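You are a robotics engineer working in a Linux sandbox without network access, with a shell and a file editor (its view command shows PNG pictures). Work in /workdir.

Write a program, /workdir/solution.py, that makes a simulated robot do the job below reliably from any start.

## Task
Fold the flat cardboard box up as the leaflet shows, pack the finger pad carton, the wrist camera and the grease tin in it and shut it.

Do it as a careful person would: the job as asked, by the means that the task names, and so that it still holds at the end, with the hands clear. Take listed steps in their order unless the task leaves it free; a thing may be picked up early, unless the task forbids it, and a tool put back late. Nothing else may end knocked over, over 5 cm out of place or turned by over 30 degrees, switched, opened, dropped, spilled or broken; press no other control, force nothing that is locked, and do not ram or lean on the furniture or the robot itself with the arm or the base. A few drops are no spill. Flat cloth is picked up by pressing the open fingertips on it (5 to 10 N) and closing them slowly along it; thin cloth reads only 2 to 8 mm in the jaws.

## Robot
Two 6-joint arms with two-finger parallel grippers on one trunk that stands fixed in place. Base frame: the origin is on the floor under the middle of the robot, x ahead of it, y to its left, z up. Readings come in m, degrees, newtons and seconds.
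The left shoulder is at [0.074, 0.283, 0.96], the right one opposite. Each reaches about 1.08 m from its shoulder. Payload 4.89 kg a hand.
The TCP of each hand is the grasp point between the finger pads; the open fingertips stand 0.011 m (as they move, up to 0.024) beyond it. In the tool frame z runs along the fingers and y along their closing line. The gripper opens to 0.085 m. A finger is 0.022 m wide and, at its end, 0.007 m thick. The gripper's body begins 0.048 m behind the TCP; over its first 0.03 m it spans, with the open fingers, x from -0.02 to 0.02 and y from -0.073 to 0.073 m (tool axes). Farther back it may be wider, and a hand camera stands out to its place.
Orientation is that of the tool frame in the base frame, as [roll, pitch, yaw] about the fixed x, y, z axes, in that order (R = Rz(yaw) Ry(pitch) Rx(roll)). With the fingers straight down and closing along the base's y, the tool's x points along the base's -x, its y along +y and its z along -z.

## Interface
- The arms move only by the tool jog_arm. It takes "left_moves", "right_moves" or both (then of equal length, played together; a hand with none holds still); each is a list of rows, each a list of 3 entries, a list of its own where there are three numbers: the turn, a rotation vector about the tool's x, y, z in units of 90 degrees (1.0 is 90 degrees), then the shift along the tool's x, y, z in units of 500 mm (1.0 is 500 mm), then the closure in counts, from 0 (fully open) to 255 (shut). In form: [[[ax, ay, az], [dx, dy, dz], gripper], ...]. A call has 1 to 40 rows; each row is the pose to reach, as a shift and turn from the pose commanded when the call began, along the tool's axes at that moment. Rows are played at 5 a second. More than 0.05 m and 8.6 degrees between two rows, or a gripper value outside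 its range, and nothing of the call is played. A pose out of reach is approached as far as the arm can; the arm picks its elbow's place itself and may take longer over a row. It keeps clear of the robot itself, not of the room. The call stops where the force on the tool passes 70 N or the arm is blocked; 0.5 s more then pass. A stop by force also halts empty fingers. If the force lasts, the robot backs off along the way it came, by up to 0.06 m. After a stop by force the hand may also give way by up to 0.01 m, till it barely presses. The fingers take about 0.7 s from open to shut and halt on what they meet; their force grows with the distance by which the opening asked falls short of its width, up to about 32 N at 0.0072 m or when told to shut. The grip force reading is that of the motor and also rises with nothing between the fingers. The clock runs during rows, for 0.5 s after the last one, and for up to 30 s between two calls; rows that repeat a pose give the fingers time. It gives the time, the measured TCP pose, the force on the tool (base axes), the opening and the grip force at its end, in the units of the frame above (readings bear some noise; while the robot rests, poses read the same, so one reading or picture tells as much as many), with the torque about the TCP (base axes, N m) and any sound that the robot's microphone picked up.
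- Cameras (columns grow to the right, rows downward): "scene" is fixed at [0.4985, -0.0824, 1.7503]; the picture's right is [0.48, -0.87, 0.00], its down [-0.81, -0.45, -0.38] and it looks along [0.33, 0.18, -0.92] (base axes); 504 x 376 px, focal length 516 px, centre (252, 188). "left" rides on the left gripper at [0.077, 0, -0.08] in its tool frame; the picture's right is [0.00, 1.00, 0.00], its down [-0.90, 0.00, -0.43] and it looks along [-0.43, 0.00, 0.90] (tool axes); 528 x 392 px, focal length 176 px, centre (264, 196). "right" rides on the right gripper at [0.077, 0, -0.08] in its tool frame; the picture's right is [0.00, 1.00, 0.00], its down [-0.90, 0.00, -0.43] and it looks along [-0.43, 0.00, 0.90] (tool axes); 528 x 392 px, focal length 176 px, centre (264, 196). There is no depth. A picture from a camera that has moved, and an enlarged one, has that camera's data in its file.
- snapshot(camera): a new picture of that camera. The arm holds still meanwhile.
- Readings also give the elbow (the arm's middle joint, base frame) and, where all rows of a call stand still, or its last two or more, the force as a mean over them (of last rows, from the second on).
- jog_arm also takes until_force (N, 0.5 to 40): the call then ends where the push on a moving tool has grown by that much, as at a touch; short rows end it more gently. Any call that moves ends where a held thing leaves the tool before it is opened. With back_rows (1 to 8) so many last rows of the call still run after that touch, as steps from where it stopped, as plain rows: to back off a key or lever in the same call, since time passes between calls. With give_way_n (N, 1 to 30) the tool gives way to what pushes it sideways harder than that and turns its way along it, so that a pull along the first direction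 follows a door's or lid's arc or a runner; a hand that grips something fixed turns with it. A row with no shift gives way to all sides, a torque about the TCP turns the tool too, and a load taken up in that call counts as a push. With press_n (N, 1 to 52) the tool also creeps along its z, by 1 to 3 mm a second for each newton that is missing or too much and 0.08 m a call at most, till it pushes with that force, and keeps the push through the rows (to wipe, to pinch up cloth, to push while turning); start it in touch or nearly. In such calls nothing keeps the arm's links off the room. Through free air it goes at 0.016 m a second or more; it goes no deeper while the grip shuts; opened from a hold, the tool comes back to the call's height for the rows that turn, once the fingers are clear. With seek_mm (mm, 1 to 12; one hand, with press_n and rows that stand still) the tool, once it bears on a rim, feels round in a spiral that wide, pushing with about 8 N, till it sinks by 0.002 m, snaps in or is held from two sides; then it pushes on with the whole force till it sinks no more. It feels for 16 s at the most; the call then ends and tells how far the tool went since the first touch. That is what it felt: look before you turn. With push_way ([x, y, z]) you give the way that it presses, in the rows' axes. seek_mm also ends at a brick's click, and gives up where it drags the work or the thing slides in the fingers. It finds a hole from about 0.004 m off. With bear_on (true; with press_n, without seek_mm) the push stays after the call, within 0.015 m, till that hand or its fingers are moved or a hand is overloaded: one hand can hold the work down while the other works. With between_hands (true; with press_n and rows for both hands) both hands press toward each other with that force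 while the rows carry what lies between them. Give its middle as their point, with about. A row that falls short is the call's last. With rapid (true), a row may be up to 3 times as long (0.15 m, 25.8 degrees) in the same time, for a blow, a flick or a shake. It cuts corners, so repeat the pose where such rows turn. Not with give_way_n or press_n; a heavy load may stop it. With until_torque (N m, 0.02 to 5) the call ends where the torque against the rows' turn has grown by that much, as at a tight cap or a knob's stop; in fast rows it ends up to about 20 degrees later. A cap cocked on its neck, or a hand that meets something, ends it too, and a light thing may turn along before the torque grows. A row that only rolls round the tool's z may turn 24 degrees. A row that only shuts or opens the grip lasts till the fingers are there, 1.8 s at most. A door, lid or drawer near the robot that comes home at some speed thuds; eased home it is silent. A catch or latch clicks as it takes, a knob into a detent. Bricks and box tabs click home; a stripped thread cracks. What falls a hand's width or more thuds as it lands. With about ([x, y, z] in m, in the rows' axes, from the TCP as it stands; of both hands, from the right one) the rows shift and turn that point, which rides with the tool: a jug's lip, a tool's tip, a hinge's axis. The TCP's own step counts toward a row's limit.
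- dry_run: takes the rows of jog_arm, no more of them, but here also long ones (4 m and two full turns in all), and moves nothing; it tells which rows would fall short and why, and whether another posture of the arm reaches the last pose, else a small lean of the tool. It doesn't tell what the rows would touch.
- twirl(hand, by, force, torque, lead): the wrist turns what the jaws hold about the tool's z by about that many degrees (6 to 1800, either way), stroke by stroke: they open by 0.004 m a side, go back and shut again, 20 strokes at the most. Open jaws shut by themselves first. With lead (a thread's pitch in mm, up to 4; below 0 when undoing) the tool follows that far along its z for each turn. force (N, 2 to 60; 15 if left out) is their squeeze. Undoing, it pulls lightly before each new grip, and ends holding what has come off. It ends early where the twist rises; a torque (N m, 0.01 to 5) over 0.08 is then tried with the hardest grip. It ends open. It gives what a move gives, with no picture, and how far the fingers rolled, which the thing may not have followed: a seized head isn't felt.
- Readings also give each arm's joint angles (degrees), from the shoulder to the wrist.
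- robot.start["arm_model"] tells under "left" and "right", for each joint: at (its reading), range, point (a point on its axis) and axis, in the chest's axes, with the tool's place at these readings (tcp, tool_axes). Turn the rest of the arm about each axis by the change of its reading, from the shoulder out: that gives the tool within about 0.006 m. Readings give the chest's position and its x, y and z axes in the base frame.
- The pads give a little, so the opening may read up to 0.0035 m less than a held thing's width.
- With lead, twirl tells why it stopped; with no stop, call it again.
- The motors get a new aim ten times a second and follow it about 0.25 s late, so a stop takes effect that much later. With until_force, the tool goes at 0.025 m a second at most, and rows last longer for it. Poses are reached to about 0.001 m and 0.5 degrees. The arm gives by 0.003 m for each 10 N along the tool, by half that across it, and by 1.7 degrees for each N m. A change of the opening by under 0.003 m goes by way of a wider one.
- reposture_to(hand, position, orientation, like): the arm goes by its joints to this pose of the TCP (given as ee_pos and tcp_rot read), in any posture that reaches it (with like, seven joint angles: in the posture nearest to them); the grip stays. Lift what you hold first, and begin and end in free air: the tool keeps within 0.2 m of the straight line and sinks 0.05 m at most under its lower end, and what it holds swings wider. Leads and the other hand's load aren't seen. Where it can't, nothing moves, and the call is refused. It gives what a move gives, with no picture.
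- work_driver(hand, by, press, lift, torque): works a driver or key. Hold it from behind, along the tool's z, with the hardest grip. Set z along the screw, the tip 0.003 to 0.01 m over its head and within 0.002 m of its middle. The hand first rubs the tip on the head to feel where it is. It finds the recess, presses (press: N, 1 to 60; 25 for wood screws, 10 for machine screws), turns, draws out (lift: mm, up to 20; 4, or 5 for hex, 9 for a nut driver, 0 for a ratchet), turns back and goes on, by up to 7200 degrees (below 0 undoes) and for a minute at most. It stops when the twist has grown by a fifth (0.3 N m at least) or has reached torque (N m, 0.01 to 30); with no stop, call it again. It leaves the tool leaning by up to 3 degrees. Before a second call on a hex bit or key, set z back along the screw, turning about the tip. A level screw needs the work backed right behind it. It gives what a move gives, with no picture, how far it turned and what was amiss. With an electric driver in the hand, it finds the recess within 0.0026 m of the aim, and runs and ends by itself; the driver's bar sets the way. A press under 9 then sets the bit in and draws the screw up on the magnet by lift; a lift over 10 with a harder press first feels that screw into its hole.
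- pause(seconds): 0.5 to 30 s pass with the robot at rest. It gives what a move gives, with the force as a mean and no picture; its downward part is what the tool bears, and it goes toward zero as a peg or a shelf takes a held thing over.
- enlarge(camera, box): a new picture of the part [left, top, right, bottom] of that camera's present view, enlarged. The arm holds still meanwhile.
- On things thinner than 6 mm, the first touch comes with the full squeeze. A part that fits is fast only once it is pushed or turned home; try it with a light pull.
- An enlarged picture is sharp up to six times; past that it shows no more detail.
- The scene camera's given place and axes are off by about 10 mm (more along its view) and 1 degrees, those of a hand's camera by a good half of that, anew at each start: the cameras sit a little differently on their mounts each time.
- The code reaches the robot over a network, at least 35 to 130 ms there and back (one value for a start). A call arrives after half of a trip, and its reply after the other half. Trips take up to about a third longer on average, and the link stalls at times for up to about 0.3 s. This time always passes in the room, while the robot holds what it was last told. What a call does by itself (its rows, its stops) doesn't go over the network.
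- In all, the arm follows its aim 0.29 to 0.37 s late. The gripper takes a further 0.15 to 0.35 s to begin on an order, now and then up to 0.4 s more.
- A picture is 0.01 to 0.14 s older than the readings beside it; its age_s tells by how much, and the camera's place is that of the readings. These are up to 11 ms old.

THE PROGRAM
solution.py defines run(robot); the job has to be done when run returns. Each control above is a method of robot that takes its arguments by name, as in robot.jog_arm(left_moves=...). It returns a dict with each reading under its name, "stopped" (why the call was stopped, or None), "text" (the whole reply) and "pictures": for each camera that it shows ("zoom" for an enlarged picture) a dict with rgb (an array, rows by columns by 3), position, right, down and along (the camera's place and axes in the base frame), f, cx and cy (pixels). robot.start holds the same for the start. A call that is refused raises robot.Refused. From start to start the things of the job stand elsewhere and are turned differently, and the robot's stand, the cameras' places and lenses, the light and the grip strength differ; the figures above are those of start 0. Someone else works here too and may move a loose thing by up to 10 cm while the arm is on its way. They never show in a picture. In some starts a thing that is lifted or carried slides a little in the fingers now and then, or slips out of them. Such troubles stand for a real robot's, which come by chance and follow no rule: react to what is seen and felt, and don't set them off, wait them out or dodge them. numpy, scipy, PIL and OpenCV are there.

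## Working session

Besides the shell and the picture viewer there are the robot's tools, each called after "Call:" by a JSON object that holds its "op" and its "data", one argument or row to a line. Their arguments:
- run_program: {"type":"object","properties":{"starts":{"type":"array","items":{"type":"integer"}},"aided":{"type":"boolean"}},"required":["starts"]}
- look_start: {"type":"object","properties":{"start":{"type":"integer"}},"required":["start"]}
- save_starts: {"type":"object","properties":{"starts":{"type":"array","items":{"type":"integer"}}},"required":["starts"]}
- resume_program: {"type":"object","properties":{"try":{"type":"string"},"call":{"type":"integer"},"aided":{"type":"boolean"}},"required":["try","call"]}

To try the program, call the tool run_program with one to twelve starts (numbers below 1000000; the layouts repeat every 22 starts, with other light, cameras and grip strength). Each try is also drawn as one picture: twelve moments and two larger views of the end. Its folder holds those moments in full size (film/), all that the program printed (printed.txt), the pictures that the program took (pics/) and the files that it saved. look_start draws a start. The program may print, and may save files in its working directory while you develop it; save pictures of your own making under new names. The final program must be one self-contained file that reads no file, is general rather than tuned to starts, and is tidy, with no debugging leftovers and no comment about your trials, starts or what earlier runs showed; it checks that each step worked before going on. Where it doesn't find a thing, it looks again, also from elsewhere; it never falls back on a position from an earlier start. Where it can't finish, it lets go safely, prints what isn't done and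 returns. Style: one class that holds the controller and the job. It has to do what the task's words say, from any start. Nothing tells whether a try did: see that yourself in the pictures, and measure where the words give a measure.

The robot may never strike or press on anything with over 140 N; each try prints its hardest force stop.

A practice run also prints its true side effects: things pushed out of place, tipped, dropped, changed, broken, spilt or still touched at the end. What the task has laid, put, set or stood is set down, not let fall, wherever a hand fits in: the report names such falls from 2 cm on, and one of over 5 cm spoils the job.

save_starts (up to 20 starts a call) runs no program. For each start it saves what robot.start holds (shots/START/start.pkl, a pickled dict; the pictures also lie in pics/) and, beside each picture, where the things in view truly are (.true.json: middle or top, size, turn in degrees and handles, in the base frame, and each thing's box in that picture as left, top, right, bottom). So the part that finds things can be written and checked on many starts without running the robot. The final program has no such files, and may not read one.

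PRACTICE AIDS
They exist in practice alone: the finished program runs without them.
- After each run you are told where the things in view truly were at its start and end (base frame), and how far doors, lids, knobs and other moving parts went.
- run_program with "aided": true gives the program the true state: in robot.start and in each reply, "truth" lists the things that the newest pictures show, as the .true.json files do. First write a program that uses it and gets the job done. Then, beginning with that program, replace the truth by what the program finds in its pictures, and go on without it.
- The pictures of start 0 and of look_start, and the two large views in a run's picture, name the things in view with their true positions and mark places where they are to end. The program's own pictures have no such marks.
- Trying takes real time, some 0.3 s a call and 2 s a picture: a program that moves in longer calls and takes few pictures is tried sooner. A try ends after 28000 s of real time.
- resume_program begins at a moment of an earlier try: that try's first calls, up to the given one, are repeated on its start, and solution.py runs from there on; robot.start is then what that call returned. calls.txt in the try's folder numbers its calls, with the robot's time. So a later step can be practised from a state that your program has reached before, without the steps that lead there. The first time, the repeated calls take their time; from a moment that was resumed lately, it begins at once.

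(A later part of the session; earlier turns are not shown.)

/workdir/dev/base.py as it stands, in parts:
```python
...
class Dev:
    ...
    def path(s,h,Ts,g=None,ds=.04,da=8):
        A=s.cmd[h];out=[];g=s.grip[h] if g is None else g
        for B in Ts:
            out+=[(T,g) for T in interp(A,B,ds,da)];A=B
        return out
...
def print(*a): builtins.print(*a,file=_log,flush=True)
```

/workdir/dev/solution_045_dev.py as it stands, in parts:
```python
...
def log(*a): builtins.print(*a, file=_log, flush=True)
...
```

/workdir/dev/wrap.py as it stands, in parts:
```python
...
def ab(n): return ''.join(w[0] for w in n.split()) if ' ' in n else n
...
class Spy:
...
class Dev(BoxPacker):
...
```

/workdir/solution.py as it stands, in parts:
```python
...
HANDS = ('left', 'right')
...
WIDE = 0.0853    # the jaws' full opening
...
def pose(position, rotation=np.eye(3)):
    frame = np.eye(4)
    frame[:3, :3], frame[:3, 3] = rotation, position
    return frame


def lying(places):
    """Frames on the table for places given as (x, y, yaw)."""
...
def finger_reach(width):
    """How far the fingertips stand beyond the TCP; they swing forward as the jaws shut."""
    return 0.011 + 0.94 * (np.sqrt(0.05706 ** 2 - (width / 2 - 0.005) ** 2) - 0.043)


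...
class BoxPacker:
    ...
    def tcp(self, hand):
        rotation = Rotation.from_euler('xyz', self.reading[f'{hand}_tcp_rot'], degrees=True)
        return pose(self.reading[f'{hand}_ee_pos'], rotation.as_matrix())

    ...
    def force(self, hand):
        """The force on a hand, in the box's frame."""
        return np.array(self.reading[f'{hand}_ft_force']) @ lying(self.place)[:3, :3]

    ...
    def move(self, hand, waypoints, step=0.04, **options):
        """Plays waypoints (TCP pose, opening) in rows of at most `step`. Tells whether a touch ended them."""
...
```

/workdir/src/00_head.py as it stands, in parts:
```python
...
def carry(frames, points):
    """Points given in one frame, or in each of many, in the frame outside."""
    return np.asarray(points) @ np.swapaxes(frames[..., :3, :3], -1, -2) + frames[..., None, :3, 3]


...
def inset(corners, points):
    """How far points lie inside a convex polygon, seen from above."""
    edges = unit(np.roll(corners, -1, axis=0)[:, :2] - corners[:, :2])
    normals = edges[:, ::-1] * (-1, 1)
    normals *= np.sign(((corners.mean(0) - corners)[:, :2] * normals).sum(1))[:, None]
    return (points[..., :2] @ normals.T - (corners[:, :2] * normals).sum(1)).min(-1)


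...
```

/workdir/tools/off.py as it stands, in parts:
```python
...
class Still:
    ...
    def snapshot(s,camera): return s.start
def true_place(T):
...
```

```bash
cd /workdir && cat tools/build.sh dev/wrap.py; sed -n 368,392p runs/050_start368/calls.txt; echo ...; sed -n 520,560p runs/050_start368/calls.txt
```

```text
# usage: [VERB=1 KEEP=0 STOP=name] build.sh [run call]  |  build.sh final
cd /workdir
if [ "$1" = final ]; then cat src/*.py > solution.py; exit; fi
ST=""; [ -n "$1" ] && ST=$(cat runs/$1*/s$(printf %04d $2).txt)
(cat src/*.py; echo "VERB=${VERB:-0};KEEP=${KEEP:-0};STOP='${STOP:-}';ONLY='${ONLY:-}';CALL0=${2:-0};SAB=[${SAB:-}];STATE='$ST'"; cat dev/wrap.py) > solution.py
python -m py_compile solution.py


# ---- development wrapper
import sys, builtins, pickle, zlib, base64, time as _time, traceback
np.set_printoptions(precision=1, suppress=True, linewidth=200)
_log = open('log.txt', 'w')
def log(*a): builtins.print(*a, file=_log, flush=True)
def print(*a): log('!!', *a); builtins.print(*a)
def short(k): return k.replace('flat cardboard box', '').strip() or 'box'
AB = {'left side':'near side','right side':'far side','left front ear':'near front ear','right front ear':'far front ear','left back ear':'near back ear','right back ear':'far back ear','left lid wing':'near wing','right lid wing':'far wing','lid flap':'flap'}
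def ab(n): return ''.join(w[0] for w in n.split()) if ' ' in n else n
def true_place(T):
    P={'left side':(-.0915,0),'right side':(.0915,0),'back wall':(0,.0865),'front wall':(0,-.0865)}
    a=[(0,0)];b=[T['box']['centre'][:2]]
    for k,v in P.items():
        if k in T: a.append(v);b.append(T[k]['pivot'][:2])
    flat=lambda *n:all(k in T and abs(T[k]['now'])<1.5 for k in n)
    if flat('back wall','lid') and 'lid flap' in T: a.append((0,.3025));b.append(T['lid flap']['pivot'][:2])
    a=np.array(a)@[1,1j];b=np.array(b)@[1,1j];r=((b-b.mean())*np.conj(a-a.mean())).sum()
    r=r/abs(r) if len(a)>1 else np.exp(1j*np.radians(T['box']['yaw']));c=b.mean()-r*a.mean()
    return np.array([c.real,c.imag,np.degrees(np.angle(r))])
class Spy:
    def __init__(s, r): s.r=r;s.start=r.start;s.Refused=r.Refused;s.n=CALL0;s.T={};s.pics=0
    def __getattr__(s, k):
        def f(**a):
            r=getattr(s.r,k)(**a);s.n+=1
            if k=='snapshot':
                s.pics+=1
                for t in r.get('truth',[]): s.T[short(t['name'])]=t
            else:
                s.T={}
                odd=[l[:110] for l in r['text'].split('\n') if l and not l.startswith(('left_','right_','chest','time','stopped')) and 'allow a turn' not in l and 'stops so far' not in l]
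                if r['stopped'] and 'was asked' not in r['stopped']: odd.append(r['stopped'][11:70])
                if odd: log('   #%d'%s.n,odd)
            return r
        return f
class Dev(BoxPacker):
    shown={};sab=False;loud=False
    def err(s):
        T=s.robot.T
        if 'box' not in T: return ''
        e=s.place-true_place(T);e[2]=(e[2]+180)%360-180
        return np.append(e[:2]@lying(s.place)[:2,:2]*1e3,e[2])
    def truths(s):
        out=[]
        for k,t in s.robot.T.items():
            if 'now' in t and abs(t['now']-s.shown.get(k,0))>1.5:
                s.shown[k]=t['now'];n=AB.get(k,k);out.append('%s=%.0f(%.0f)'%(ab(n),t['now'],s.bends.get(n,0)))
        return ' '.join(out)
    def fit_box(s,*a,**k):
        r=super().fit_box(*a,**k);s.share=r[2]
        if KEEP and k.get('calibrate'): s.dump('cal',a[0])
        return r
    def dump(s,tag,views):
        pickle.dump(dict(views=[{k:(v[k].astype('u1') if k in('raw','clear') else v[k]) for k in('camera','raw','f','centre','given','clear')} for v in views],T=s.robot.T,place=s.place,bends=dict(s.bends),mounts=s.mounts,table=s.table),open('v%04d_%s.pkl'%(s.robot.n,tag),'wb'))
    def photograph(s,c):
        v=super().photograph(c);v['raw']=v['rgb'].round();return v
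    def overview(s,*a):
        v=super().overview(*a)
        if KEEP>1: s.dump('look',v)
        return v
    def drag(s,n):
        s.loud=True
        try: super().drag(n)
        finally: s.loud=False
    def move(s,h,w,step=.04,**o):
        r=super().move(h,w,step,**o)
        if (s.loud or r and o.get('until_force')==6) and o:
            M=s.tcp(h);log('   m#%d'%s.robot.n,h[0],(M[:3,3]+M[:3,2]*finger_reach(s.width[h]))*1e3,(w[-1][0]-M)[:3,3]*1e3,s.reading[h+'_ft_force'],s.reading[h+'_ft_torque'],'T' if r else '')
        return r
    def search_thing(s,v,n,m,span):
        p,q=super().search_thing(v,n,m,span);t=s.robot.T.get(n)
        if len(v)<3: log('  see %s %.2f'%(n[0],q),(p[:2]-m)*1e3,(p[:2]-t['centre'][:2])*1e3 if t else '')
        return p,q
    def plan_drop(s,h,l,sp,a,box): return super().plan_drop(h,l,sp,a,np.r_[box,[[1,1,1]]])
    def steps(s):
        st=super().steps()
        return [k for k in st if re.search(ONLY,k.name)]
    def look(s):
        p=s.place
        try: super().look()
        finally:
            d=(s.place-p)*[1e3,1e3,1]
            log('  look #%d %.2f'%(s.robot.n,s.share),'MOVED %s'%d if abs(d/[4,4,2]).max()>1 else '',s.err(),s.truths(),'ASTRAY' if s.astray else '')
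    def look_closely(s):
        p=s.place
        try: super().look_closely()
        finally: log('  close %.2f'%s.share,s.err(),'moved',(s.place-p)*[1e3,1e3,1])
    def survey(s):
        super().survey();s.sab=any(np.linalg.norm(s.place[:2]-p)<.008 for p in SAB);log('survey %.2f'%s.share,s.err(),s.place*[1e3,1e3,1],{k:v is not None for k,v in s.things.items()} if any(v is None for v in s.things.values()) else '')
    def hold(s,h,w,f): super().hold(h,w,f);VERB and log('  hold',h,s.force(h))
    def follow(s,h,w,step=.01,**o):
        r=super().follow(h,w,step,**o)
        if VERB>1 or VERB and np.linalg.norm(s.force(h))>3:
            M=np.linalg.inv(lying(s.place))@s.tcp(h);log('   f#%d'%s.robot.n,h[0],(M[:3,3]+M[:3,2]*finger_reach(s.width[h]))*1e3,s.force(h),'T' if r else '')
        return r
    def slide(s,h,n,w,t):
        log('  slide',h,n and n[0],(t[-1]-t[0])*[1e3,1e3,1]);super().slide(h,n,w,t)
    def plan_carry(s,n):
        r=super().plan_carry(n)
        if r is None: log('  drag');return r
        t=s.robot.T.get(n)
        log('  carry',r[0],'lean %d span %d'%(np.degrees(np.arccos(-r.grasp[2,2])),r.load.span*1e3),r.drop[:2,3]*1e3,t and (s.things[n]-[*t['centre'][:2],t['yaw']])*[1e3,1e3,1]);return r
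    def note_packed(s,n):
        r=super().note_packed(n);log('  packed',r and np.ravel(s.packed[n])*1e3);return r
    def click_tabs(s,h,p):
        if s.sab and s.tries['rolling the front wall']==1: s.grip(h,.009);s.move(OTHER[h],[(pose(.075*Z)@s.aim[OTHER[h]],0.)],.02);raise RuntimeError('SABOTAGE')
        super().click_tabs(h,p)
    def press(s,h,f,*a):
        super().press(h,f,*a)
        if f>19 and sys._getframe(1).f_code.co_name in('click_tabs','seat'): log('  pressed %d z %.1f'%(f,(s.tcp(h)[2,3]+s.tcp(h)[2,2]*finger_reach(0)-TABLE)*1e3),s.force(h))
    def glance(s,tag):
        s.robot.snapshot(camera='scene');T=s.robot.T
        if 'wall top' not in T: s.robot.snapshot(camera='left');s.robot.snapshot(camera='right');T=s.robot.T
        log('   g#%d'%s.robot.n,tag,' '.join('%s=%.0f'%(ab(k),T[k]['now']) for k in('wall top','inner wall','lid','back wall','lid flap') if k in T),*[s.force(h) for h in HANDS])
    shutting=False
    def shut(s,*a):
        s.shutting=True
        try: super().shut(*a)
        finally: s.shutting=False
    def rate(s,w,p):
        r=super().rate(w,p);s.rated=r[0][0] if len(p) else 0;return r
    def make_room(s,steps):
        a=super().make_room(steps);log('  way',a.args[0],'%.0f'%(s.rated*1e3));return a
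    def attempt(s,steps):
        if steps[0][0]==STOP: raise KeyboardInterrupt
        log('%s #%d t=%.0f'%(steps[0][0],s.robot.n,s.reading['time']))
        st={k:getattr(s,k) for k in('mounts','table_hues','place','bends','things','packed','table','easel','ball','clutter','width','tries','seated')}
        open('s%04d.txt'%s.robot.n,'wb').write(base64.b64encode(zlib.compress(pickle.dumps(st))))
        super().attempt(steps)
class Resumed(Dev):
    def survey(s):
        s.st=pickle.loads(zlib.decompress(base64.b64decode(STATE)));s.__dict__.update(s.st);s.map_room();s.astray=[]
def run(robot):
    t=_time.time();b=(Resumed if STATE else Dev)(Spy(robot))
    try: b.run()
    except KeyboardInterrupt: pass
    except Exception: log(traceback.format_exc());raise
    finally: log('end calls %d pics %d time %.0f real %.0f cpu %.0f mem %d'%(b.robot.n,b.robot.pics,b.reading['time'],_time.time()-t,_time.process_time(),__import__('resource').getrusage(0).ru_maxrss/1e3))
368 828.9 s jog_arm
369 831.0 s jog_arm
370 833.5 s jog_arm
371 835.2 s jog_arm
372 836.1 s jog_arm
373 836.2 s snapshot
374 836.3 s snapshot
375 839.1 s jog_arm
376 841.4 s jog_arm
377 842.5 s jog_arm
378 844.0 s jog_arm
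379 845.8 s jog_arm
380 847.5 s jog_arm
381 851.4 s jog_arm
382 854.6 s jog_arm
383 854.7 s snapshot
384 854.8 s snapshot
385 854.9 s snapshot
386 864.6 s jog_arm
387 865.9 s jog_arm
388 866.8 s jog_arm
389 866.8 s snapshot
390 866.9 s snapshot
391 869.9 s jog_arm
392 871.3 s jog_arm
...
520 1146.5 s jog_arm
521 1146.5 s snapshot
522 1146.6 s snapshot
523 1149.9 s jog_arm
524 1152.2 s jog_arm
525 1154.3 s jog_arm
526 1157.0 s jog_arm
527 1158.1 s jog_arm
528 1159.0 s jog_arm
529 1159.1 s snapshot
530 1159.2 s snapshot
531 1164.7 s jog_arm
532 1173.5 s jog_arm
533 1179.4 s jog_arm
534 1180.3 s jog_arm
535 1181.6 s jog_arm
536 1182.8 s jog_arm
537 1186.8 s jog_arm
538 1190.7 s jog_arm
539 1190.8 s snapshot
540 1190.8 s snapshot
541 1190.9 s snapshot
542 1199.8 s jog_arm
543 1200.9 s jog_arm
544 1201.8 s jog_arm
545 1201.9 s snapshot
546 1202.0 s snapshot
547 1205.2 s jog_arm
548 1207.0 s jog_arm
549 1209.1 s jog_arm
550 1211.8 s jog_arm
551 1212.9 s jog_arm
552 1213.8 s jog_arm
553 1213.9 s snapshot
554 1213.9 s snapshot
555 1219.4 s jog_arm
556 1228.2 s jog_arm
557 1231.7 s jog_arm
558 1234.1 s jog_arm
559 1235.8 s jog_arm
560 1237.1 s jog_arm
```

```bash
cd /workdir && cat > dev/probe368.py <<'EOF'


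# ---- probe
def where(b, h):
    M = np.linalg.inv(lying(b.place)) @ b.tcp(h)
    return (M[:3, 3] + M[:3, 2] * finger_reach(b.reading[h + '_opening'])) * 1e3
def show(b, tag):
    builtins.print(tag, 't=%.1f' % b.reading['time'], *[x for h in HANDS for x in (h[0], where(b, h), b.force(h), np.array(b.reading[h+'_ft_torque']))], (b.reading.get('stopped') or '')[:60])
def run(robot):
    b = Dev(Spy(robot))
    for c in ('scene', 'left', 'right'): b.robot.snapshot(camera=c)
    T = b.robot.T
    b.place = true_place(T)
    b.width = {h: (0.0 if b.reading[h + '_opening'] < .005 else WIDE) for h in HANDS}
    builtins.print('place', b.place * [1e3, 1e3, 1], {ab(k): round(t['now']) for k, t in T.items() if 'now' in t})
    builtins.print({k: {a: t[a] for a in t if a in ('centre', 'top', 'size', 'yaw')} for k, t in T.items() if 'now' not in t and ('able' in k or 'ench' in k)})
    builtins.print({h: (b.reading[h + '_ee_pos'], b.reading[h + '_tcp_rot']) for h in HANDS})
    show(b, 'start')
    R = lying(b.place)[:3, :3]
    def go(h, shifts, step):
        a = b.aim[h]
        try: b.move(h, [(pose(R @ np.array(s)) @ a, b.width[h]) for s in shifts], step)
        except RuntimeError: pass
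        show(b, 'go')
    if b.reading['time'] < 1000:
        if MODE == 0: go('left', [(0, -.013, 0)], .003)
        else:
            for k in range(13): go('left', [(0, -.001, 0)], .003)
    else:
        if MODE == 0: go('right', [(0, 0, .008), (0, -.02, .01)], .01)
        else:
            for k in range(8): go('right', [(0, 0, .001)], .003)
            for k in range(10): go('right', [(0, -.002, .0002)], .003)
    for c in ('scene', 'left', 'right'): b.robot.snapshot(camera=c)
EOF
sh tools/build.sh && (echo "MODE=0"; cat dev/probe368.py) >> solution.py && python -m py_compile solution.py
```

```text
(no output)
```

Call:
{"op": "resume_program", "data": {
  "try": "050_start368",
  "call": 377,
  "aided": true
}}

```text
start 368: the program ran to its end; ended at 838 s after 7 calls; force stops 0; side effects: spares mailer lid is still touched; spares mailer flap is still touched; picture: runs/051_start368/film.png
truly, at the start (base frame, m): flat cardboard box middle [0.697, 0.033, 0.741], turned 58.0 degrees; finger pad carton middle [0.902, -0.166, 0.75], turned -19.0 degrees; flat cardboard box inside top [0.695, 0.034, 0.743], turned 58.0 degrees; wrist camera middle [0.821, -0.265, 0.749], turned -61.0 degrees; grease tin middle [0.695, -0.214, 0.749], turned -88.0 degrees; flat cardboard box right back ear middle [0.664, 0.193, 0.741], turned to 0.0 degrees (shut 90.0, open 0.0); flat cardboard box right lid wing middle [0.563, 0.244, 0.741], turned to 0.0 degrees (shut 90.0, open 0.0); flat cardboard box back wall middle [0.601, 0.093, 0.741], turned to -0.0 degrees (shut 90.0, open 0.0); flat cardboard box right side middle [0.759, 0.134, 0.741], turned to 0.0 degrees (shut 90.0, open 0.0); flat cardboard box lid middle [0.509, 0.15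, 0.741], turned to 0.0 degrees (shut 90.0, open 0.0); flat cardboard box lid flap middle [0.421, 0.205, 0.741], turned to 0.0 degrees (shut 90.0, open 0.0); flat cardboard box left lid wing middle [0.449, 0.061, 0.741], turned to 0.0 degrees (shut 90.0, open 0.0); flat cardboard box left back ear middle [0.539, -0.007, 0.741], turned to 0.0 degrees (shut 90.0, open 0.0); flat cardboard box right front ear middle [0.855, 0.074, 0.741], turned to -0.0 degrees (shut 90.0, open 0.0); box leaflet middle [0.984, 0.141, 0.873], turned -62.0 degrees; flat cardboard box left side middle [0.634, -0.067, 0.741], turned to 0.0 degrees (shut 90.0, open 0.0)
truly, at the end (base frame, m): flat cardboard box middle [0.634, 0.012, 0.742], turned 59.0 degrees; finger pad carton middle [0.902, -0.166, 0.75], turned -19.0 degrees; flat cardboard box inside top [0.633, 0.013, 0.743], turned 59.0 degrees; wrist camera middle [0.821, -0.265, 0.749], turned -61.0 degrees; grease tin middle [0.695, -0.214, 0.749], turned -88.0 degrees; flat cardboard box lid middle [0.444, 0.124, 0.741], turned to 0.1 degrees (shut 90.0, open 0.0); flat cardboard box lid flap middle [0.355, 0.177, 0.741], turned to 0.1 degrees (shut 90.0, open 0.0); flat cardboard box back wall middle [0.537, 0.069, 0.741], turned to -0.1 degrees (shut 90.0, open 0.0); flat cardboard box right lid wing middle [0.496, 0.219, 0.742], turned to 0.5 degrees (shut 90.0, open 0.0); flat cardboard box left lid wing middle [0.386, 0.033, 0.742], turned to 0.3 degrees (shut 90.0, open 0.0); flat cardboard box right back ear middle [0.597, 0.171, 0.742], turned to 0.2 degrees (shut 90.0, open 0.0); flat cardboard box right side middle [0.694, 0.114, 0.742], turned to 0.2 degrees (shut 90.0, open 0.0); flat cardboard box left side middle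 [0.586, -0.07, 0.768], turned to 82.1 degrees (shut 90.0, open 0.0); flat cardboard box inner wall middle [0.72, -0.039, 0.799], turned to 72.5 degrees (shut 90.0, open 0.0); flat cardboard box front wall middle [0.724, -0.041, 0.761], turned to 47.9 degrees (shut 90.0, open 0.0); flat cardboard box right front ear middle [0.791, 0.056, 0.742], turned to 0.7 degrees (shut 90.0, open 0.0)
truly, parts that move: flat cardboard box right back ear turns from 90 (shut) to 0 (open) degrees: 0 at the start, 0 to 0.2 on the way, 0.2 at the end; flat cardboard box right lid wing turns from 90 (shut) to 0 (open) degrees: 0 at the start, 0 to 0.5 on the way, 0.5 at the end; flat cardboard box back wall turns from 90 (shut) to 0 (open) degrees: -0 at the start, -0.9 to 0.2 on the way, -0.1 at the end; flat cardboard box right side turns from 90 (shut) to 0 (open) degrees: 0 at the start, 0 to 0.6 on the way, 0.2 at the end; flat cardboard box lid turns from 90 (shut) to 0 (open) degrees: 0 at the start, -0.2 to 0.1 on the way, 0.1 at the end; flat cardboard box lid flap turns from 90 (shut) to 0 (open) degrees: 0 at the start, 0 to 0.3 on the way, 0.1 at the end; flat cardboard box left lid wing turns from 90 (shut) to 0 (open) degrees: 0 at the start, -0.1 to 0.3 on the way, 0.3 at the end; flat cardboard box left back ear turns from 90 (shut) to 0 (open) degrees: 0 at the start, -51 to 134.2 on the way, 82.3 at the end
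place [634.4  12.   59.4] {'lid': 0, 'lf': 0, 'bw': 0, 'rlw': 0, 'llw': 0, 'rbe': 0, 'lbe': 82, 'rs': 0, 'ls': 82, 'lfe': 82, 'iw': 72, 'fw': 48, 'rfe': 1}
{}
{'left': ([0.3283, 0.2242, 0.7639], [179.5, -1.1, 146.5]), 'right': ([0.4673, 0.128, 0.7683], [-178.6, 28.1, -31.4])}
start t=836.2 l [ 27.2 371.9  -0.1] [-1.  -0.3  2.5] [-0.  0.  0.] r [ 15.6 214.2   7.1] [-3.4  1.6 40. ] [-0.   0.1  0. ] 
go t=838.0 l [ 26.9 358.7   0.2] [0.  2.9 2.3] [0.  0.1 0. ] r [ 15.6 214.2   7.1] [-2.9  1.  41.1] [-0.   0.1  0. ]
```

```bash
cd /workdir && sh tools/build.sh final && md5sum solution.py; grep -l "passed its limit" runs/*/printed.txt | while read f; do echo $f; grep "passed its limit" $f | cut -c1-70; done; for r in 040_start118 045_start295; do echo == $r; grep -n -A14 "^folding the flap" runs/$r/log.txt | head -40; ls runs/$r | tr '\n' ' '; done
```

```text
7950ed3224ea9696c8609d1e123332c0  solution.py
runs/032_start13/printed.txt
shutting the lid: stopped in row 8 (right hand): the force on the tool
runs/040_start118/printed.txt
folding the flap: stopped in row 4 (left hand): the force on the tool 
runs/043_start233/printed.txt
rolling the front wall: stopped in row 7 (left hand): the force on the
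rolling the front wall: stopped in row 7 (left hand): the force on the
runs/045_start295/printed.txt
folding the flap: stopped in row 4 (left hand): the force on the tool 
runs/050_start368/printed.txt
folding the flap: stopped in row 5 (left hand): the force on the tool 
shutting the lid: stopped in row 2 (right hand): the force on the tool
== 040_start118
92:folding the flap #346 t=764
93-  way left 18
94-  close 0.98 [ 0.7  0.8 -0.1] moved [-0.7  1.5 -0.1]
95-  hold right [-6.3  3.9 40. ]
96-  close 0.81 [2.1 0.5 0.3] moved [1.1 0.8 0.4]
97-   #362 ['row 4 (left hand): the force on the tool passed its limit a']
98-!! folding the flap: stopped in row 4 (left hand): the force on the tool passed its limit at 70 N (the readings are from after the stop); the commanded pose is now the measured one
99-  look #369 0.98  [-0.1 -0.6 -0.1]  
100:folding the flap #369 t=801
101-  way left 18
102-  close 0.90 [ 0.2  0.  -0.2] moved [-0.3  0.5 -0.1]
103-  hold right [-6.3  1.3 38.3]
104-  close 0.66 [-0.3 -0.3 -0. ] moved [ 0.6 -0.2 -0. ]
105-   f#386 l [  0.4 358.9  -0.2] [ 3.  15.4  7. ] 
106-   f#387 l [  0.1 340.5  35.8] [-0.5 17.9 17.6] 
107-  look #397 0.98  [ 0.1 -0.8  0.1] flap=57(58) 
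108-raising the lid #397 t=862
109-  way left 18
110-  close 0.94 [ 1.6 -0.8  0.1] moved [ 1.   1.2 -0. ]
111-  hold right [-1.9  0.7 28.5]
112-  close 0.66 [ 2.1 -0.1  0.7] moved [0.1 0.8 0.4]
113-   f#411 l [  0.2 302.3  21.9] [-0.1  6.2  6.9] 
114-   f#413 l [  2.  202.7 192.8] [4.9 1.5 2.9] 
calls.txt film.png log.txt printed.txt s0026.txt s0054.txt s0097.txt s0121.txt s0145.txt s0169.txt s0193.txt s0215.txt s0237.txt s0288.txt s0317.txt s0346.txt s0369.txt s0397.txt s0421.txt s0447.txt s0473.txt s0499.txt solution.py v0003_cal.pkl v0008_look.pkl v0026_cal.pkl v0054_look.pkl v0069_look.pkl v0097_look.pkl v0121_look.pkl v0145_look.pkl v0169_look.pkl v0193_look.pkl v0215_look.pkl v0237_look.pkl v0288_look.pkl v0317_look.pkl v0346_look.pkl v0369_look.pkl v0397_look.pkl v0421_look.pkl v0447_look.pkl v0473_look.pkl v0499_look.pkl v0531_look.pkl == 045_start295
69:folding the flap #359 t=800
70-  way left 18
71-  close 0.97 [0.7 2.5 0. ] moved [-1.3  1.  -0. ]
72-  close 0.68 [0.7 2.  0.1] moved [ 0.4 -0.2  0.1]
73-   #376 ['row 4 (left hand): the force on the tool passed its limit a']
74-!! folding the flap: stopped in row 4 (left hand): the force on the tool passed its limit at 70 N (the readings are from after the stop); the commanded pose is now the measured one
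75-  look #383 0.98  [0.7 0.5 0.1]  
76:folding the flap #383 t=840
77-  way left 18
78-  close 0.95 [ 0.5  0.9 -0. ] moved [-0.4  0.1 -0.1]
79-  close 0.72 [-0.7  0.4 -0.2] moved [ 0.3 -1.  -0.2]
80-  look #411 0.98  [0.7 0.8 0.1] flap=56(57) 
81-raising the lid #411 t=904
82-  way left 18
83-  close 0.88 [1.4 1.  0.2] moved [ 0.1  0.8 -0. ]
84-  close 0.81 [2.3 1.  0.3] moved [1.  1.  0.4]
85-  look #436 0.97  [0.5 0.6 0. ] flap=47(49) lid=10(10) bw=23(23) wt=90(90) iw=89(90) 
86-packing the finger pad carton #436 t=954
87-  way finger pad carton 18
88-  carry right lean 0 span 70 [-48.  20.] None
89-  see f 0.76 [ 2.2 -0.8] [-0.9  2.3]
90-  close 0.96 [ 0.8  1.3 -0. ] moved [-0.5  0.6 -0.1]
calls.txt film.png log.txt printed.txt s0026.txt s0054.txt s0097.txt s0121.txt s0145.txt s0169.txt s0193.txt s0215.txt s0237.txt s0287.txt s0302.txt s0331.txt s0359.txt s0383.txt s0411.txt s0436.txt s0462.txt s0488.txt s0514.txt solution.py 
```

```bash
cd /workdir && cat src/20_vision.py
```

```text
    # ------------------------------------------------------------ seeing

    def photograph(self, camera):
        """A new view: the picture's colours, the camera's pose, and which pixels the arms leave clear."""
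        picture = self.robot.snapshot(camera=camera)['pictures'][camera]
        rgb = cv2.GaussianBlur(np.float32(picture['rgb']), (0, 0), 0.8)
        red, green, blue = np.moveaxis(np.log(rgb + 4), -1, 0)
        axes = np.column_stack([picture[axis] for axis in ('right', 'down', 'along')])
        view = {'camera': camera, 'rgb': rgb, 'hues': np.stack([(red - blue) / 2, green - (red + blue) / 2, green]),
                'given': pose(picture['position'], axes), 'f': picture['f'],
                'centre': np.array([picture['cx'], picture['cy']]) - 0.5}
        self.mount(view, self.mounts[camera])
        height, width = green.shape
        pixels = np.stack(np.meshgrid(np.arange(1.5, width, 4), np.arange(1.5, height, 4)), -1)
        clear = np.ones(pixels.shape[:2], bool)
        rays = unit(np.dstack([(pixels - view['centre']) / view['f'], clear])) @ view['eye'][:3, :3].T
        for hand in HANDS:
            centres, radii = self.body(hand)
            offsets = centres - view['eye'][:3, 3]
            distances = np.linalg.norm(offsets, axis=1)
            cones = np.arcsin(np.minimum(1.15 * radii / distances, 1)) + 0.015
            clear &= (rays @ unit(offsets).T < np.cos(cones))[..., distances > 0.06].all(-1)
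        view['clear'] = cv2.resize(np.float32(clear), (width, height), interpolation=cv2.INTER_NEAREST)
        self.sort_colours(view)
        return view

    @staticmethod
    def mount(view, error):
        """Corrects the given pose of a view's camera by the error of its mount (shift, turn)."""
        view['eye'] = view['given'] @ pose(error[:3], Rotation.from_rotvec(error[3:]).as_matrix())

    def sort_colours(self, view):
        """Tells the colours of a view apart by how they differ from the table's in the same picture.

        Each camera has a colour cast of its own, so at the first look the table is told as the greenest surface."""
        def greenest(hues, percent):
            return np.median(hues[:, hues[1] >= np.percentile(hues[1], 100 - percent)], axis=1)

        spots = GRID[::2, ::2].reshape(-1, 3)
        pixels = project(view, spots[inset(WORK_AREA if self.table is None else self.table, spots) > 0.01])
        hues = np.array([sample(hue, pixels) for hue in view['hues']])[:, sample(view['clear'], pixels) > 0.99]
        if self.place is None and hues.shape[1] > 100:
            self.table_hues[view['camera']] = greenest(hues, 20)
        usual = self.table_hues[view['camera']]
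        bare = (hues[0] < usual[0] + 0.14) & (hues[1] > usual[1] - 0.05)
        if bare.sum() > 30:
            usual = greenest(hues[:, bare], 70)
        warm, green, light = view['hues'] - np.float32(usual)[:, None, None]
        view['table warmth'] = usual[0]
        view['card'] = ramp(warm, 0.12, 0.22) * ramp(warm, 0.75, 0.6)
        view['table'] = (ramp(green, -0.08, -0.05) * ramp(warm, 0.1, 0.07) * ramp(warm + green, -0.13, -0.08)
                         * ramp(light, -0.9, -0.7))
        view['paper'] = ramp(green, -0.06, -0.09) * ramp(light, -0.1, 0.1)
        view['orange'] = ramp(warm, 0.35, 0.55) * ramp(warm - green, 0.3, 0.45)
        view['yellow'] = ramp(green, 0.4, 0.6) * ramp(warm - green, 0.4, 0.3)
        view['blue'] = ramp(warm, -0.1, -0.25) * ramp(light, -1.0, -0.7)
        view['black'] = ramp(light, -0.3, -0.7) * ramp(abs(warm), 0.25, 0.15) * ramp(green, -0.02, -0.07)

    def search_box(self, views, middle, span):
        """The rough place of the box: card where its panels are and none just round them."""
        inside = panel_points(self.bends, 0.04)
        outline = panel_points(self.bends, 0.008)
        around = lattice(np.arange(-0.18, 0.19, 0.02), np.arange(-0.24, 0.4, 0.02), [0])
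        distances = np.linalg.norm(around[:, None, :2] - outline[:, :2], axis=-1).min(1)
        around = around[(distances > 0.008) & (distances < 0.03)]
        clues = []
        for view in views:
            evidence = cv2.GaussianBlur((2 * view['card'] - 1) * view['clear'], (0, 0), 1.5)
            clues += [(view, evidence, inside), (view, -evidence, around)]
        return best_place(clues, middle, span, (0.04, 0.04, 12))[0]

    @staticmethod
    def find_edges(view, place, bends, reach):
        """Looks for the box's outline up to `reach` pixels from where it is expected.

        Gives, for each find, the panel's number, the point on the flat panel, the outline's normal in the
        picture and how far along that the edge lies; then the number of points that were in sight."""
        mask, frames, found, in_sight = silhouette(view, place, bends, 2), panel_frames(bends), [], 0
        tint = view['rgb'][..., 0] - np.float32(np.exp(2 * view['table warmth'])) * view['rgb'][..., 2]
        steps = np.arange(-reach - 4, reach + 4.1, 0.5)
        for number, (name, (*_, corners)) in enumerate(PANELS.items()):
            frame = lying(place) @ frames[name]
            points, ways = rim(corners, 0.006)
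            middle, along, above = (project(view, carry(frame, points + shift)) for shift in (0, ways * 1e-3, Z * 1e-3))
            across = unit(along - middle + 1e-9)[:, ::-1] * (1, -1)
            for normals in (across, -across):
                outer = points + Z * CARD / 2 * np.sign(((above - middle) * normals).sum(1))[:, None]
                pixels = project(view, carry(frame, outer))
                line = pixels[:, None] + normals[:, None] * np.array([-3, -1.5, 1.5, 3, 5])[:, None]
                covered = sample(mask, 2 * line) > 0.5
                keep = covered[:, :2].all(1) & ~covered[:, 2:].any(1) & (sample(view['clear'], line) > 0.99).all(1)
                in_sight += keep.sum()
                for point, pixel, normal in zip(outer[keep], pixels[keep], normals[keep]):
                    line = pixel + steps[:, None] * normal
                    drop = np.convolve(sample(view['card'], line), [-0.2] * 5 + [0] * 7 + [0.2] * 5, 'valid')
                    at = np.argmax(drop - 0.02 * abs(steps[8:-8]))
                    profile = sample(tint, line[at + 1:at + 16] if drop[at] > 0.7 else line[:0])
                    if len(profile) and profile[:3].mean() > profile[-3:].mean() + 5:
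                        card = ramp(profile[3:-3], profile[-3:].mean(), profile[:3].mean()).sum()
                        found.append([number, *point, *normal, pixel @ normal + steps[at + 8] + (card - 4.5) / 2])
        return np.reshape(found, (-1, 7)), in_sight

    def fit_box(self, views, place, reaches=(8, 3), calibrate=False):
        """Fits the box's place and its loose creases to its outline in the views.

        With `calibrate` the errors of the cameras' mounts are fitted too. Gives the place, the creases and the
        share of the outline in sight that was found where the fit puts it."""
        loose = [name for name in self.bends if not self.is_locked(name)]
        cameras = list(self.mounts) if calibrate else []
        start = np.concatenate([place, [self.bends[name] for name in loose], np.zeros(6 * len(cameras))])
        spread = np.array([0.02, 0.02, 5] + [12 if name in self.worked else 1.5 for name in loose]
                          + ([0.01] * 3 + [0.02] * 3) * len(cameras))

        def unpack(change):
            values = start + change * spread
            mounts = dict(zip(cameras, values[3 + len(loose):].reshape(-1, 6)))
            for view in views if calibrate else []:
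                self.mount(view, mounts[view['camera']])
            return values[:3], {**self.bends, **dict(zip(loose, values[3:]))}, mounts

        def misses(change, edges):
            place, bends, _ = unpack(change)
            frames = panel_frames(bends)
            frames = lying(place) @ np.array([frames[name] for name in PANELS])
            offsets = []
            for view, (found, _) in zip(views, edges):
                pixels = project(view, carry(frames[found[:, 0].astype(int)], found[:, None, 1:4])[:, 0])
                offsets.append((pixels * found[:, 4:6]).sum(1) - found[:, 6])
            return np.concatenate(offsets)

        change = np.concatenate([np.zeros(3 + len(loose))] + [self.mounts[camera] for camera in cameras]) / spread
        for reach in reaches:
            place, bends, _ = unpack(change)
            edges = [self.find_edges(view, place, bends, reach) for view in views]
            change = least_squares(lambda c: np.append(misses(c, edges), c), change, loss='soft_l1',
                                   f_scale=reach / 8, max_nfev=12).x
        share = (abs(misses(change, edges)) < 1.2).sum() / max(sum(count for _, count in edges), 30)
        place, bends, mounts = unpack(change)
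        self.mounts.update(mounts)
        return place, bends, share

    def is_locked(self, name):
        """The rolled front wall holds itself and the sides square."""
        return self.bends.get('inner wall') == 90 and name not in SHUT

    def map_table(self, views):
        """Finds the table's corner by the lid, from the green inside its two edges and none outside."""
        along = np.linspace(0.02, 1, 25)
        inside, outside = (np.r_[lattice(0.9 * along, offsets, [0]), lattice(offsets, 0.45 * along[::2], [0])]
                           for offsets in ([0.01, 0.03, 0.07], [-0.01, -0.03, -0.07]))
        clues = []
        for view in views:
            green = (2 * np.maximum(view['table'], 0.6 * view['card']) - 1) * view['clear']
            clues += [(view, green, inside), (view, -green, outside)]
        middle = np.append(carry(lying(self.place), [(-0.15, 0.4, 0)])[0, :2], self.place[2] - 90)
        place, score = best_place(clues, middle, (0.4, 0.4, 60), (0.03, 0.03, 6))
        if score < 0.25 * len(views):
            raise RuntimeError("the table's edges are not to be seen")
        self.table = carry(lying(place), [(0, 0, 0), (1.4, 0, 0), (1.4, 0.65, 0), (0, 0.65, 0)])

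    def map_easel(self, views):
        """Finds the leaflet's leaning board beyond the far side of the blank, and notes the easel's heights."""
        half, back, height = EASEL
        board = np.array([X, (0, back, height)])
        inside = lattice(np.linspace(-half + 0.008, half - 0.008, 13), [0.03, 0.15, 0.35, 0.6]) @ board
        around = np.r_[lattice(np.linspace(-half, half, 13), [-0.01, -0.025], [0]),
                       lattice([-half - 0.012, half + 0.012], np.linspace(0.02, 0.3, 7)) @ board]
        clues = []
        for view in views:
            ground = (view['table'] - view['paper']) * view['clear']
            clues += [(view, -ground, inside), (view, ground + 0.5 * view['card'] * view['clear'], around)]
        middle = np.append(carry(lying(self.place), [(0.25, 0, 0)])[0, :2], self.place[2] - 90)
        place, score = best_place(clues, middle, (0.3, 0.3, 60), (0.025, 0.025, 10))
        x, y, _ = np.moveaxis(carry(np.linalg.inv(lying(place)), GRID), -1, 0)
        heights = height * np.clip(np.minimum(y / back, (EASEL_DEPTH - y) / (EASEL_DEPTH - back)) + 0.04, 0, 1)
        self.easel = np.where((abs(x) < half + 0.005) & (score > 0.15 * len(views)), heights, 0)

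    def map_ball(self, views):
        """Finds the tennis ball by its yellow; the views that show it largest count most."""
        radius, height = BALL
        points = lattice(*[np.linspace(-radius, radius, 9)] * 3)
        points = points[np.linalg.norm(points, axis=1) < 1.05 * radius] + height * Z
        middle, clues = self.table.mean(0), []
        for view in views:
            yellow = cv2.morphologyEx(view['yellow'], cv2.MORPH_CLOSE, np.ones((7, 7))) * view['clear']
            clues.append((view, yellow * (view['f'] / np.linalg.norm(middle - view['eye'][:3, 3]) / 400) ** 2, points))
        place, score = best_place(clues, middle * (1, 1, 0), (0.72, 0.72, 0), (0.024, 0.024, 1))
        if score > 0.3 and (self.ball is None or np.linalg.norm((place - self.ball)[:2]) > 0.02):
            self.ball = lying(place)[:3, 3]

    def hidden(self, view):
        """Where the box, the ball and its dish show in a view, as a mask."""
        mask = silhouette(view, self.place, self.bends)
        if self.ball is not None:
            points = [self.ball + radius * swing(X, Y, angle) + z * Z for angle in range(0, 360, 20)
                      for radius, z in ((DISH[0], 0), (DISH[0] + 0.004, DISH[1]), (BALL[0], sum(BALL)))]
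            cv2.fillConvexPoly(mask, cv2.convexHull(np.int32(np.clip(project(view, np.array(points)), -4000, 4000))), 1)
        return mask

    def map_clutter(self, views):
        """Carves the things on the table out of the views: a spot is free if any view sees the table through it."""
        self.map_ball(views)
        box = panel_points(self.bends, 0.008)
        under = np.zeros(GRID.shape[:2], np.uint8)
        under[self.cells(carry(lying(self.place), box[box[:, 2] < 0.07]))] = 1
        standing = (inset(self.table, GRID) > 0.004) & (cv2.dilate(under, np.ones((3, 3))) == 0)
        heights = np.zeros(GRID.shape[:2])
        known = [view['clear'] * (1 - self.hidden(view)) for view in views]
        for level in np.arange(LEVEL / 2, 0.1, LEVEL):
            pixels = [project(view, GRID[standing] + Z * level) for view in views]
            free = np.any([sample(k * v['table'], p) > 0.5 for v, k, p in zip(views, known, pixels)], axis=0)
            seen = np.any([sample(k, p) > 0.99 for k, p in zip(known, pixels)], axis=0)
            standing[standing] = ~free & (seen | (self.clutter[standing] > level))
            standing = cv2.morphologyEx(np.uint8(standing), cv2.MORPH_OPEN, np.ones((3, 3))) > 0
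            heights[standing] = level + LEVEL / 2
        self.clutter = heights

    @staticmethod
    def cells(points):
        index = np.rint((points[..., :2] - GRID[0, 0, :2]) / CELL).astype(int)
        return np.clip(index[..., 0], 0, GRID.shape[0] - 1), np.clip(index[..., 1], 0, GRID.shape[1] - 1)

    def search_thing(self, views, name, middle, span):
        """The place of a thing to pack, and how well it matches there: near 1 where it is seen well.

        The views are merged into a plan of what hides the ground both at the table's height and at the thing's.
        The round tin mirrors the ground in its side, so it is told by the label on its top alone."""
        (length, width, height), colour = THINGS[name]
        half = int((span + 0.06) / 0.002)
        plan = {'eye': pose(np.append(middle, TABLE + 1), np.diag([1, -1, -1])), 'f': 1 / 0.002, 'centre': half}
        offsets = np.arange(-half, half + 1) * 0.002
        spots = np.stack(np.meshgrid(middle[0] + offsets, middle[1] - offsets, [TABLE]), -1)[:, :, 0]
        sums = np.zeros((3,) + spots.shape[:2])
        for view in views:
            bare = np.maximum(view['table'], cv2.morphologyEx(view['card'], cv2.MORPH_OPEN, np.ones((9, 9))))
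            levels = project(view, np.array([spots + 0.003 * Z, spots + height * Z]))
            scale = view['f'] / np.linalg.norm(spots - view['eye'][:3, 3], axis=-1)
            weight = sample(view['clear'], levels).min(0) * scale ** 2
            coloured = sample(view[colour], levels[1])
            solid = coloured if length == width else 1 - sample(bare, levels).max(0)
            sums += weight * np.array([np.ones_like(weight), solid - 0.5, coloured])
        body, tint = sums[1:] * (inset(self.table, spots) > -0.01) / np.maximum(sums[0], 1e4)
        tint = np.minimum(2.5 * cv2.GaussianBlur(tint, (0, 0), 4), 1)

        def ring(margin):
            return thing_outline(name, margin - 0.002 * (length == width))

        soft = cv2.GaussianBlur(body, (0, 0), 1.5)
        clues = [(plan, tint, np.zeros((1, 3))), (plan, soft, np.r_[ring(-0.001), ring(-0.004), ring(-0.01)]),
                 (plan, -soft, np.r_[ring(0.002), ring(0.005), ring(0.011)])]
        place, _ = best_place(clues, np.append(middle, 0), (span, span, 90 * (length > width)), (0.012, 0.012, 30))
        checks = (tint, np.zeros((1, 3))), (2 * body, ring(-0.007)), (-2 * body, ring(0.01))
        return place, min(sample(image, project(plan, carry(lying(place), points))).mean() for image, points in checks)

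    def track_things(self, views, middle=None, span=0.13):
        """Notes anew where the things to pack lie, as far as the views show them."""
        for name, known in self.things.items():
            if known is not None or middle is not None:
                place, quality = self.search_thing(views, name, middle if known is None else known[:2], span)
                if quality > 0.45:
                    self.things[name] = place

    def map_room(self, without=None):
        """The distance to the nearest obstacle from each cell and level; one thing may be left out."""
        heights, known = self.clutter.copy(), [self.easel]
        for name, place in self.things.items():
            if place is not None:
                local = carry(np.linalg.inv(lying(place)), GRID)
                beyond = (abs(local) - np.array(THINGS[name][0]) / 2)[..., :2].max(-1)
                heights[beyond < 0.01] = 0
                known.append(0.02 * (beyond < 0) * (name != without))
        if self.ball is not None:
            out = np.linalg.norm(GRID - self.ball, axis=-1)
            known += [DISH[1] * (out < DISH[0]), (BALL[1] + np.sqrt(abs(BALL[0] ** 2 - out ** 2))) * (out < BALL[0])]
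        heights = np.maximum.reduce([heights] + known)
        levels = np.arange(0, 0.42, LEVEL, dtype=np.float32)
        self.room = np.ones((len(levels),) + heights.shape, np.float32)
        for level in levels[levels < heights.max()]:
            flat = cv2.distanceTransform(np.uint8(heights <= level), cv2.DIST_L2, 5) * np.float32(CELL)
            above = np.maximum(levels - level - LEVEL, 0)[:, None, None]
            np.minimum(self.room, flat ** 2 + above ** 2, out=self.room)
        self.room = np.sqrt(self.room)

    def room_at(self, points):
        level = np.clip(np.rint((points[..., 2] - TABLE) / LEVEL).astype(int), 0, len(self.room) - 1)
        return self.room[(level, *self.cells(points))]

    def measure_creases(self, views, names):
        """Finds the angles of creases that best explain the card in the views; the expected ones if they don't tell."""
        evidence = [(2 * view['card'] - 1) * view['clear'] for view in views]

        def score(bends):
            shown = sum((silhouette(view, self.place, bends) * card).sum() for view, card in zip(views, evidence))
            return shown - 0.6 * sum(abs(bends[name] - self.bends[name]) for name in names)

        options = itertools.product(range(-40, 125, 8), repeat=len(names))
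        self.bends = max(({**self.bends, **dict(zip(names, angles))} for angles in options), key=score)

    def viewpoint(self, hand, target, distance, leans, wish):
        """Takes a hand's camera to look at `target`, turned as nearly as `wish` (a score of rotations) has it."""
        ways = [swing(X, Y, angle) for angle in range(0, 360, 20)]
        rotations = np.array([tool(side, lean, way)
                              for lean in leans for way in (ways if lean else [X]) for side in ways])
        poses = np.array([pose(target - rotation @ (0.077, 0, distance - 0.08), rotation) for rotation in rotations])
        margins = self.free_margin(hand, poses, 0.0)
        for index in np.argsort(-wish(rotations) - 60 * np.minimum(margins, 0.03))[:40:4]:
            if margins[index] > 0.01 and (route := self.route(hand, self.aim[hand], poses[index], least=0.004)):
                self.move(hand, [(frame, 0.0) for frame in route + route[-1:]])
                return True
        return False

    def stand_back(self, hand, aside=20):
        """Takes a hand back toward its own side, to where it sees the whole box."""
        frame = lying(self.place)
        target = carry(frame, [0.03 * Y])[0]
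        home = unit((ARM_BASE[hand] - target) * (1, 1, 0))
        home = turn(Z, -aside if hand == 'left' else aside) @ home

        def wish(rotations):
            return -2 * rotations[:, :, 2] @ home + 0.3 * rotations[:, :, 0] @ home

        if hand in self.astray and (self.viewpoint(hand, target, 0.5, (30, 42), wish)
                                    or self.viewpoint(hand, target, 0.56, (0, 15, 30), wish)):
            self.astray.remove(hand)

    def overview(self, aside=20):
        """Stands both hands back and takes a picture with each camera."""
        for hand in self.astray:
            self.lift_clear(hand)
        for hand in self.astray * 2:
            self.stand_back(hand, aside)
        return [self.photograph(camera) for camera in self.mounts]

    def find_blank(self):
        """Finds the flat blank; if it doesn't show, the hands rise and spread to look from elsewhere."""
        for spread in (0, 0.1, 0.1, -0.35):
            for hand in HANDS:
                goal = pose(spread * np.sign(ARM_BASE[hand][1]) * Y) @ self.aim[hand]
                goal[2, 3] = max(goal[2, 3], TABLE + (0.32 if spread else 0))
                if spread:
                    self.move(hand, [(pose(Z * (goal - self.aim[hand])[2, 3]) @ self.aim[hand], WIDE), (goal, WIDE)])
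            self.place, self.mounts = None, dict.fromkeys(self.mounts, np.zeros(6))
            views = [self.photograph(camera) for camera in self.mounts]
            rough = self.search_box(views, WORK_AREA.mean(0), (*np.ptp(WORK_AREA, axis=0)[:2] / 2, 180))
            end_for_end = place_of(lying(rough) @ pose(0.145 * Y, turn(Z, 180)))  # the blank looks much the same so
            for place in (rough, end_for_end):
                self.place, _, share = self.fit_box(views, place, (14, 8, 4, 3), calibrate=True)
                if share > 0.7:
                    return views
                self.mounts = dict.fromkeys(self.mounts, np.zeros(6))
        raise RuntimeError('the flat box is not to be found')

    def map_all(self, views):
        self.map_table(views)
        for view in views:
            self.sort_colours(view)
        self.map_easel(views)
        self.ball = None
        self.map_clutter(views)
        self.things = dict.fromkeys(THINGS)
        self.track_things(views, carry(lying(self.place), [-0.35 * Y])[0, :2], 0.4)
        self.map_room()

    def survey(self):
        """Maps the work place, and calibrates the cameras on the flat blank by seeing it from several sides."""
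        for _ in range(3):
            self.map_all(self.find_blank())
            frame, views = lying(self.place), self.overview()
            for hand in HANDS:
                for y, distance, side in ((0.07, 0.36, -X), (0.07, 0.25, Y), (0.07, 0.33, X), (-0.12, 0.3, -Y)):
                    way = frame[:3, :3] @ side
                    if self.viewpoint(hand, carry(frame, [y * Y])[0], distance, (0, 15, 30),
                                      lambda rotations: rotations[:, :, 0] @ way - 2 * rotations[:, 2, 2]):
                        views.append(self.photograph(hand))
                self.stand_back(hand)
            self.place, _, share = self.fit_box(views, self.place, (14, 8, 4, 3, 3), calibrate=True)
            if share > 0.9:
                self.map_all(views)
                return
        raise RuntimeError('the cameras do not agree on where the box is')

    def recognise(self, views, span, together):
        """Measures the box within `span` of its place, and its worked creases, the first so many `together`.

        Tells whether that explains the views."""
        if span:
            self.place = self.search_box(views, self.place, (span, span, 300 * span))
        self.measure_creases(views, self.worked[:together])
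        self.place = self.fit_box(views, self.place, (8,))[0]
        for name in self.worked + self.worked[:-1]:
            self.measure_creases(views, [name])
        self.place, self.bends, share = self.fit_box(views, self.place, (6, 3))
        return share > 0.65

    def look(self):
        """Measures the box and all around it. If it is not as expected, it is searched for, at last from elsewhere."""
        expected = self.place, self.bends
        for aside in (20, 45, 0):
            views = self.overview(aside)
            for span, together in ((0, 0), (0, 2), (0.16, 0), (0.3, 2)):
                if self.recognise(views, span, together):
                    self.worked = []
                    self.map_clutter(views)
                    self.track_things(views)
                    self.map_room()
                    return
                self.place, self.bends = expected
            self.worked += [name for name in self.bends if not self.is_locked(name) and name not in self.worked]
            self.astray = list(HANDS)
        raise RuntimeError('the box does not look as it should')

    def look_closely(self):
        """Measures the box once more with both hands at it."""
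        place, _, share = self.fit_box([self.photograph(hand) for hand in HANDS], self.place, (10, 4, 3))
        if share < 0.5 or np.abs((place - self.place) / (0.012, 0.012, 4)).max() > 1:
            raise RuntimeError('the box has moved')
        self.place = place
```

```bash
cd /workdir && cat > tools/flapgeo.py <<'EOF'
import sys,glob,re,pickle,zlib,base64,os
sys.path.insert(0,'/workdir')
exec(''.join(open(f).read() for f in sorted(glob.glob('/workdir/src/*.py'))))
np.set_printoptions(precision=0,suppress=True,linewidth=200)
rows=[]
for lg in sorted(glob.glob('runs/0[345]*/log.txt')):
    t=open(lg).read();d=os.path.dirname(lg)
    for m in re.finditer(r'^folding the flap #(\d+).*\n((?:[ !].*\n)*)',t,re.M):
        f='%s/s%04d.txt'%(d,int(m[1]))
        if not os.path.exists(f): continue
        st=pickle.loads(zlib.decompress(base64.b64decode(open(f).read())))
        p=st['place'].copy()
        for s in re.finditer(r'slide \w+ \w+ \[(.*)\]',m[2]): p+=np.array(s[1].split(),float)/[1e3,1e3,1]
        ins=inset(st['table'],carry(lying(p),[(0,.355,0),(0,.377,0)]))*1e3
        e=st['table'][1]-st['table'][0];ang=(p[2]-90-np.degrees(np.arctan2(e[1],e[0]))+180)%360-180
        rows.append((ins[0],d[5:],ins,'ang %.0f'%ang,'STOP' if 'limit' in m[2] else '', 'slip' if 'slipped' in m[2] else '',re.findall(r'way (\w+)',m[2])))
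for r in sorted(rows,key=lambda r:r[0]): print(*r[1:])
EOF
python tools/flapgeo.py
```

```text
045_start305 [ -89. -111.] ang -3   ['left']
040_start129 [ -88. -110.] ang -4   ['left']
030_start17 [ -83. -105.] ang 8   ['right', 'right', 'right', 'right']
039_start68 [-18. -40.] ang 4   ['left']
045_start293 [-15. -36.] ang -17   ['left']
045_start286 [-15. -36.] ang -17   ['left']
043_start266 [-14. -36.] ang 4   ['left']
035_start25 [-12. -34.] ang 2   ['left']
039_start44 [-10. -31.] ang -19   ['left']
040_start123 [ -9. -31.] ang 11   ['left']
043_start264 [ -5. -26.] ang -19   ['left']
032_start0 [ -5. -26.] ang -19   ['left']
045_start303 [ -4. -26.] ang -3  slip ['left']
045_start303 [ -4. -25.] ang -3   ['left']
032_start13 [ -2. -23.] ang 13   ['left']
045_start299 [ -0. -22.] ang 12   ['left']
043_start284 [  6. -15.] ang -7   ['left']
040_start127 [  7. -15.] ang -4   ['left']
039_start64 [  9. -12.] ang -6   ['left']
039_start49 [ 11. -11.] ang -8   ['left']
039_start47 [ 12. -10.] ang 9   ['left']
043_start223 [15. -7.] ang 6   ['left']
035_start43 [15. -7.] ang -6   ['left']
040_start118 [16. -6.] ang 8 STOP  ['left']
040_start118 [16. -6.] ang 8   ['left']
043_start267 [17. -5.] ang 9   ['left']
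040_start119 [17. -4.] ang 16   ['left']
035_start43 [17. -4.] ang -6   ['left']
045_start302 [18. -4.] ang 10   ['left']
035_start43 [18. -4.] ang -6   ['left']
045_start295 [19. -2.] ang 18 STOP  ['left']
045_start295 [19. -2.] ang 18   ['left']
040_start117 [20.  3.] ang 17   ['right']
039_start62 [21. -1.] ang -6   ['left']
035_start42 [21. -0.] ang -8   ['left']
043_start225 [26.  4.] ang -4   ['left']
045_start290 [27.  5.] ang -3   ['left']
039_start50 [29.  7.] ang 9   ['left']
040_start126 [30.  8.] ang 12   ['left']
040_start125 [32. 11.] ang -21   ['left']
033_start15 [36. 16.] ang -21   ['left']
045_start287 [38. 18.] ang -23   ['left']
043_start268 [40. 18.] ang -3   ['left']
039_start45 [42. 21.] ang -22   ['left']
039_start70 [42. 20.] ang -3   ['left']
043_start224 [42. 20.] ang -4   ['left']
039_start43 [45. 23.] ang -5   ['left']
043_start282 [53. 32.] ang -5   ['left']
032_start4 [56. 34.] ang 6   ['left']
040_start124 [57. 35.] ang -6   ['left']
045_start298 [63. 42.] ang -22   ['left']
040_start121 [74. 53.] ang -19   ['left']
040_start122 [80. 60.] ang -22   ['left']
040_start120 [98. 76.] ang -12   ['left']
```

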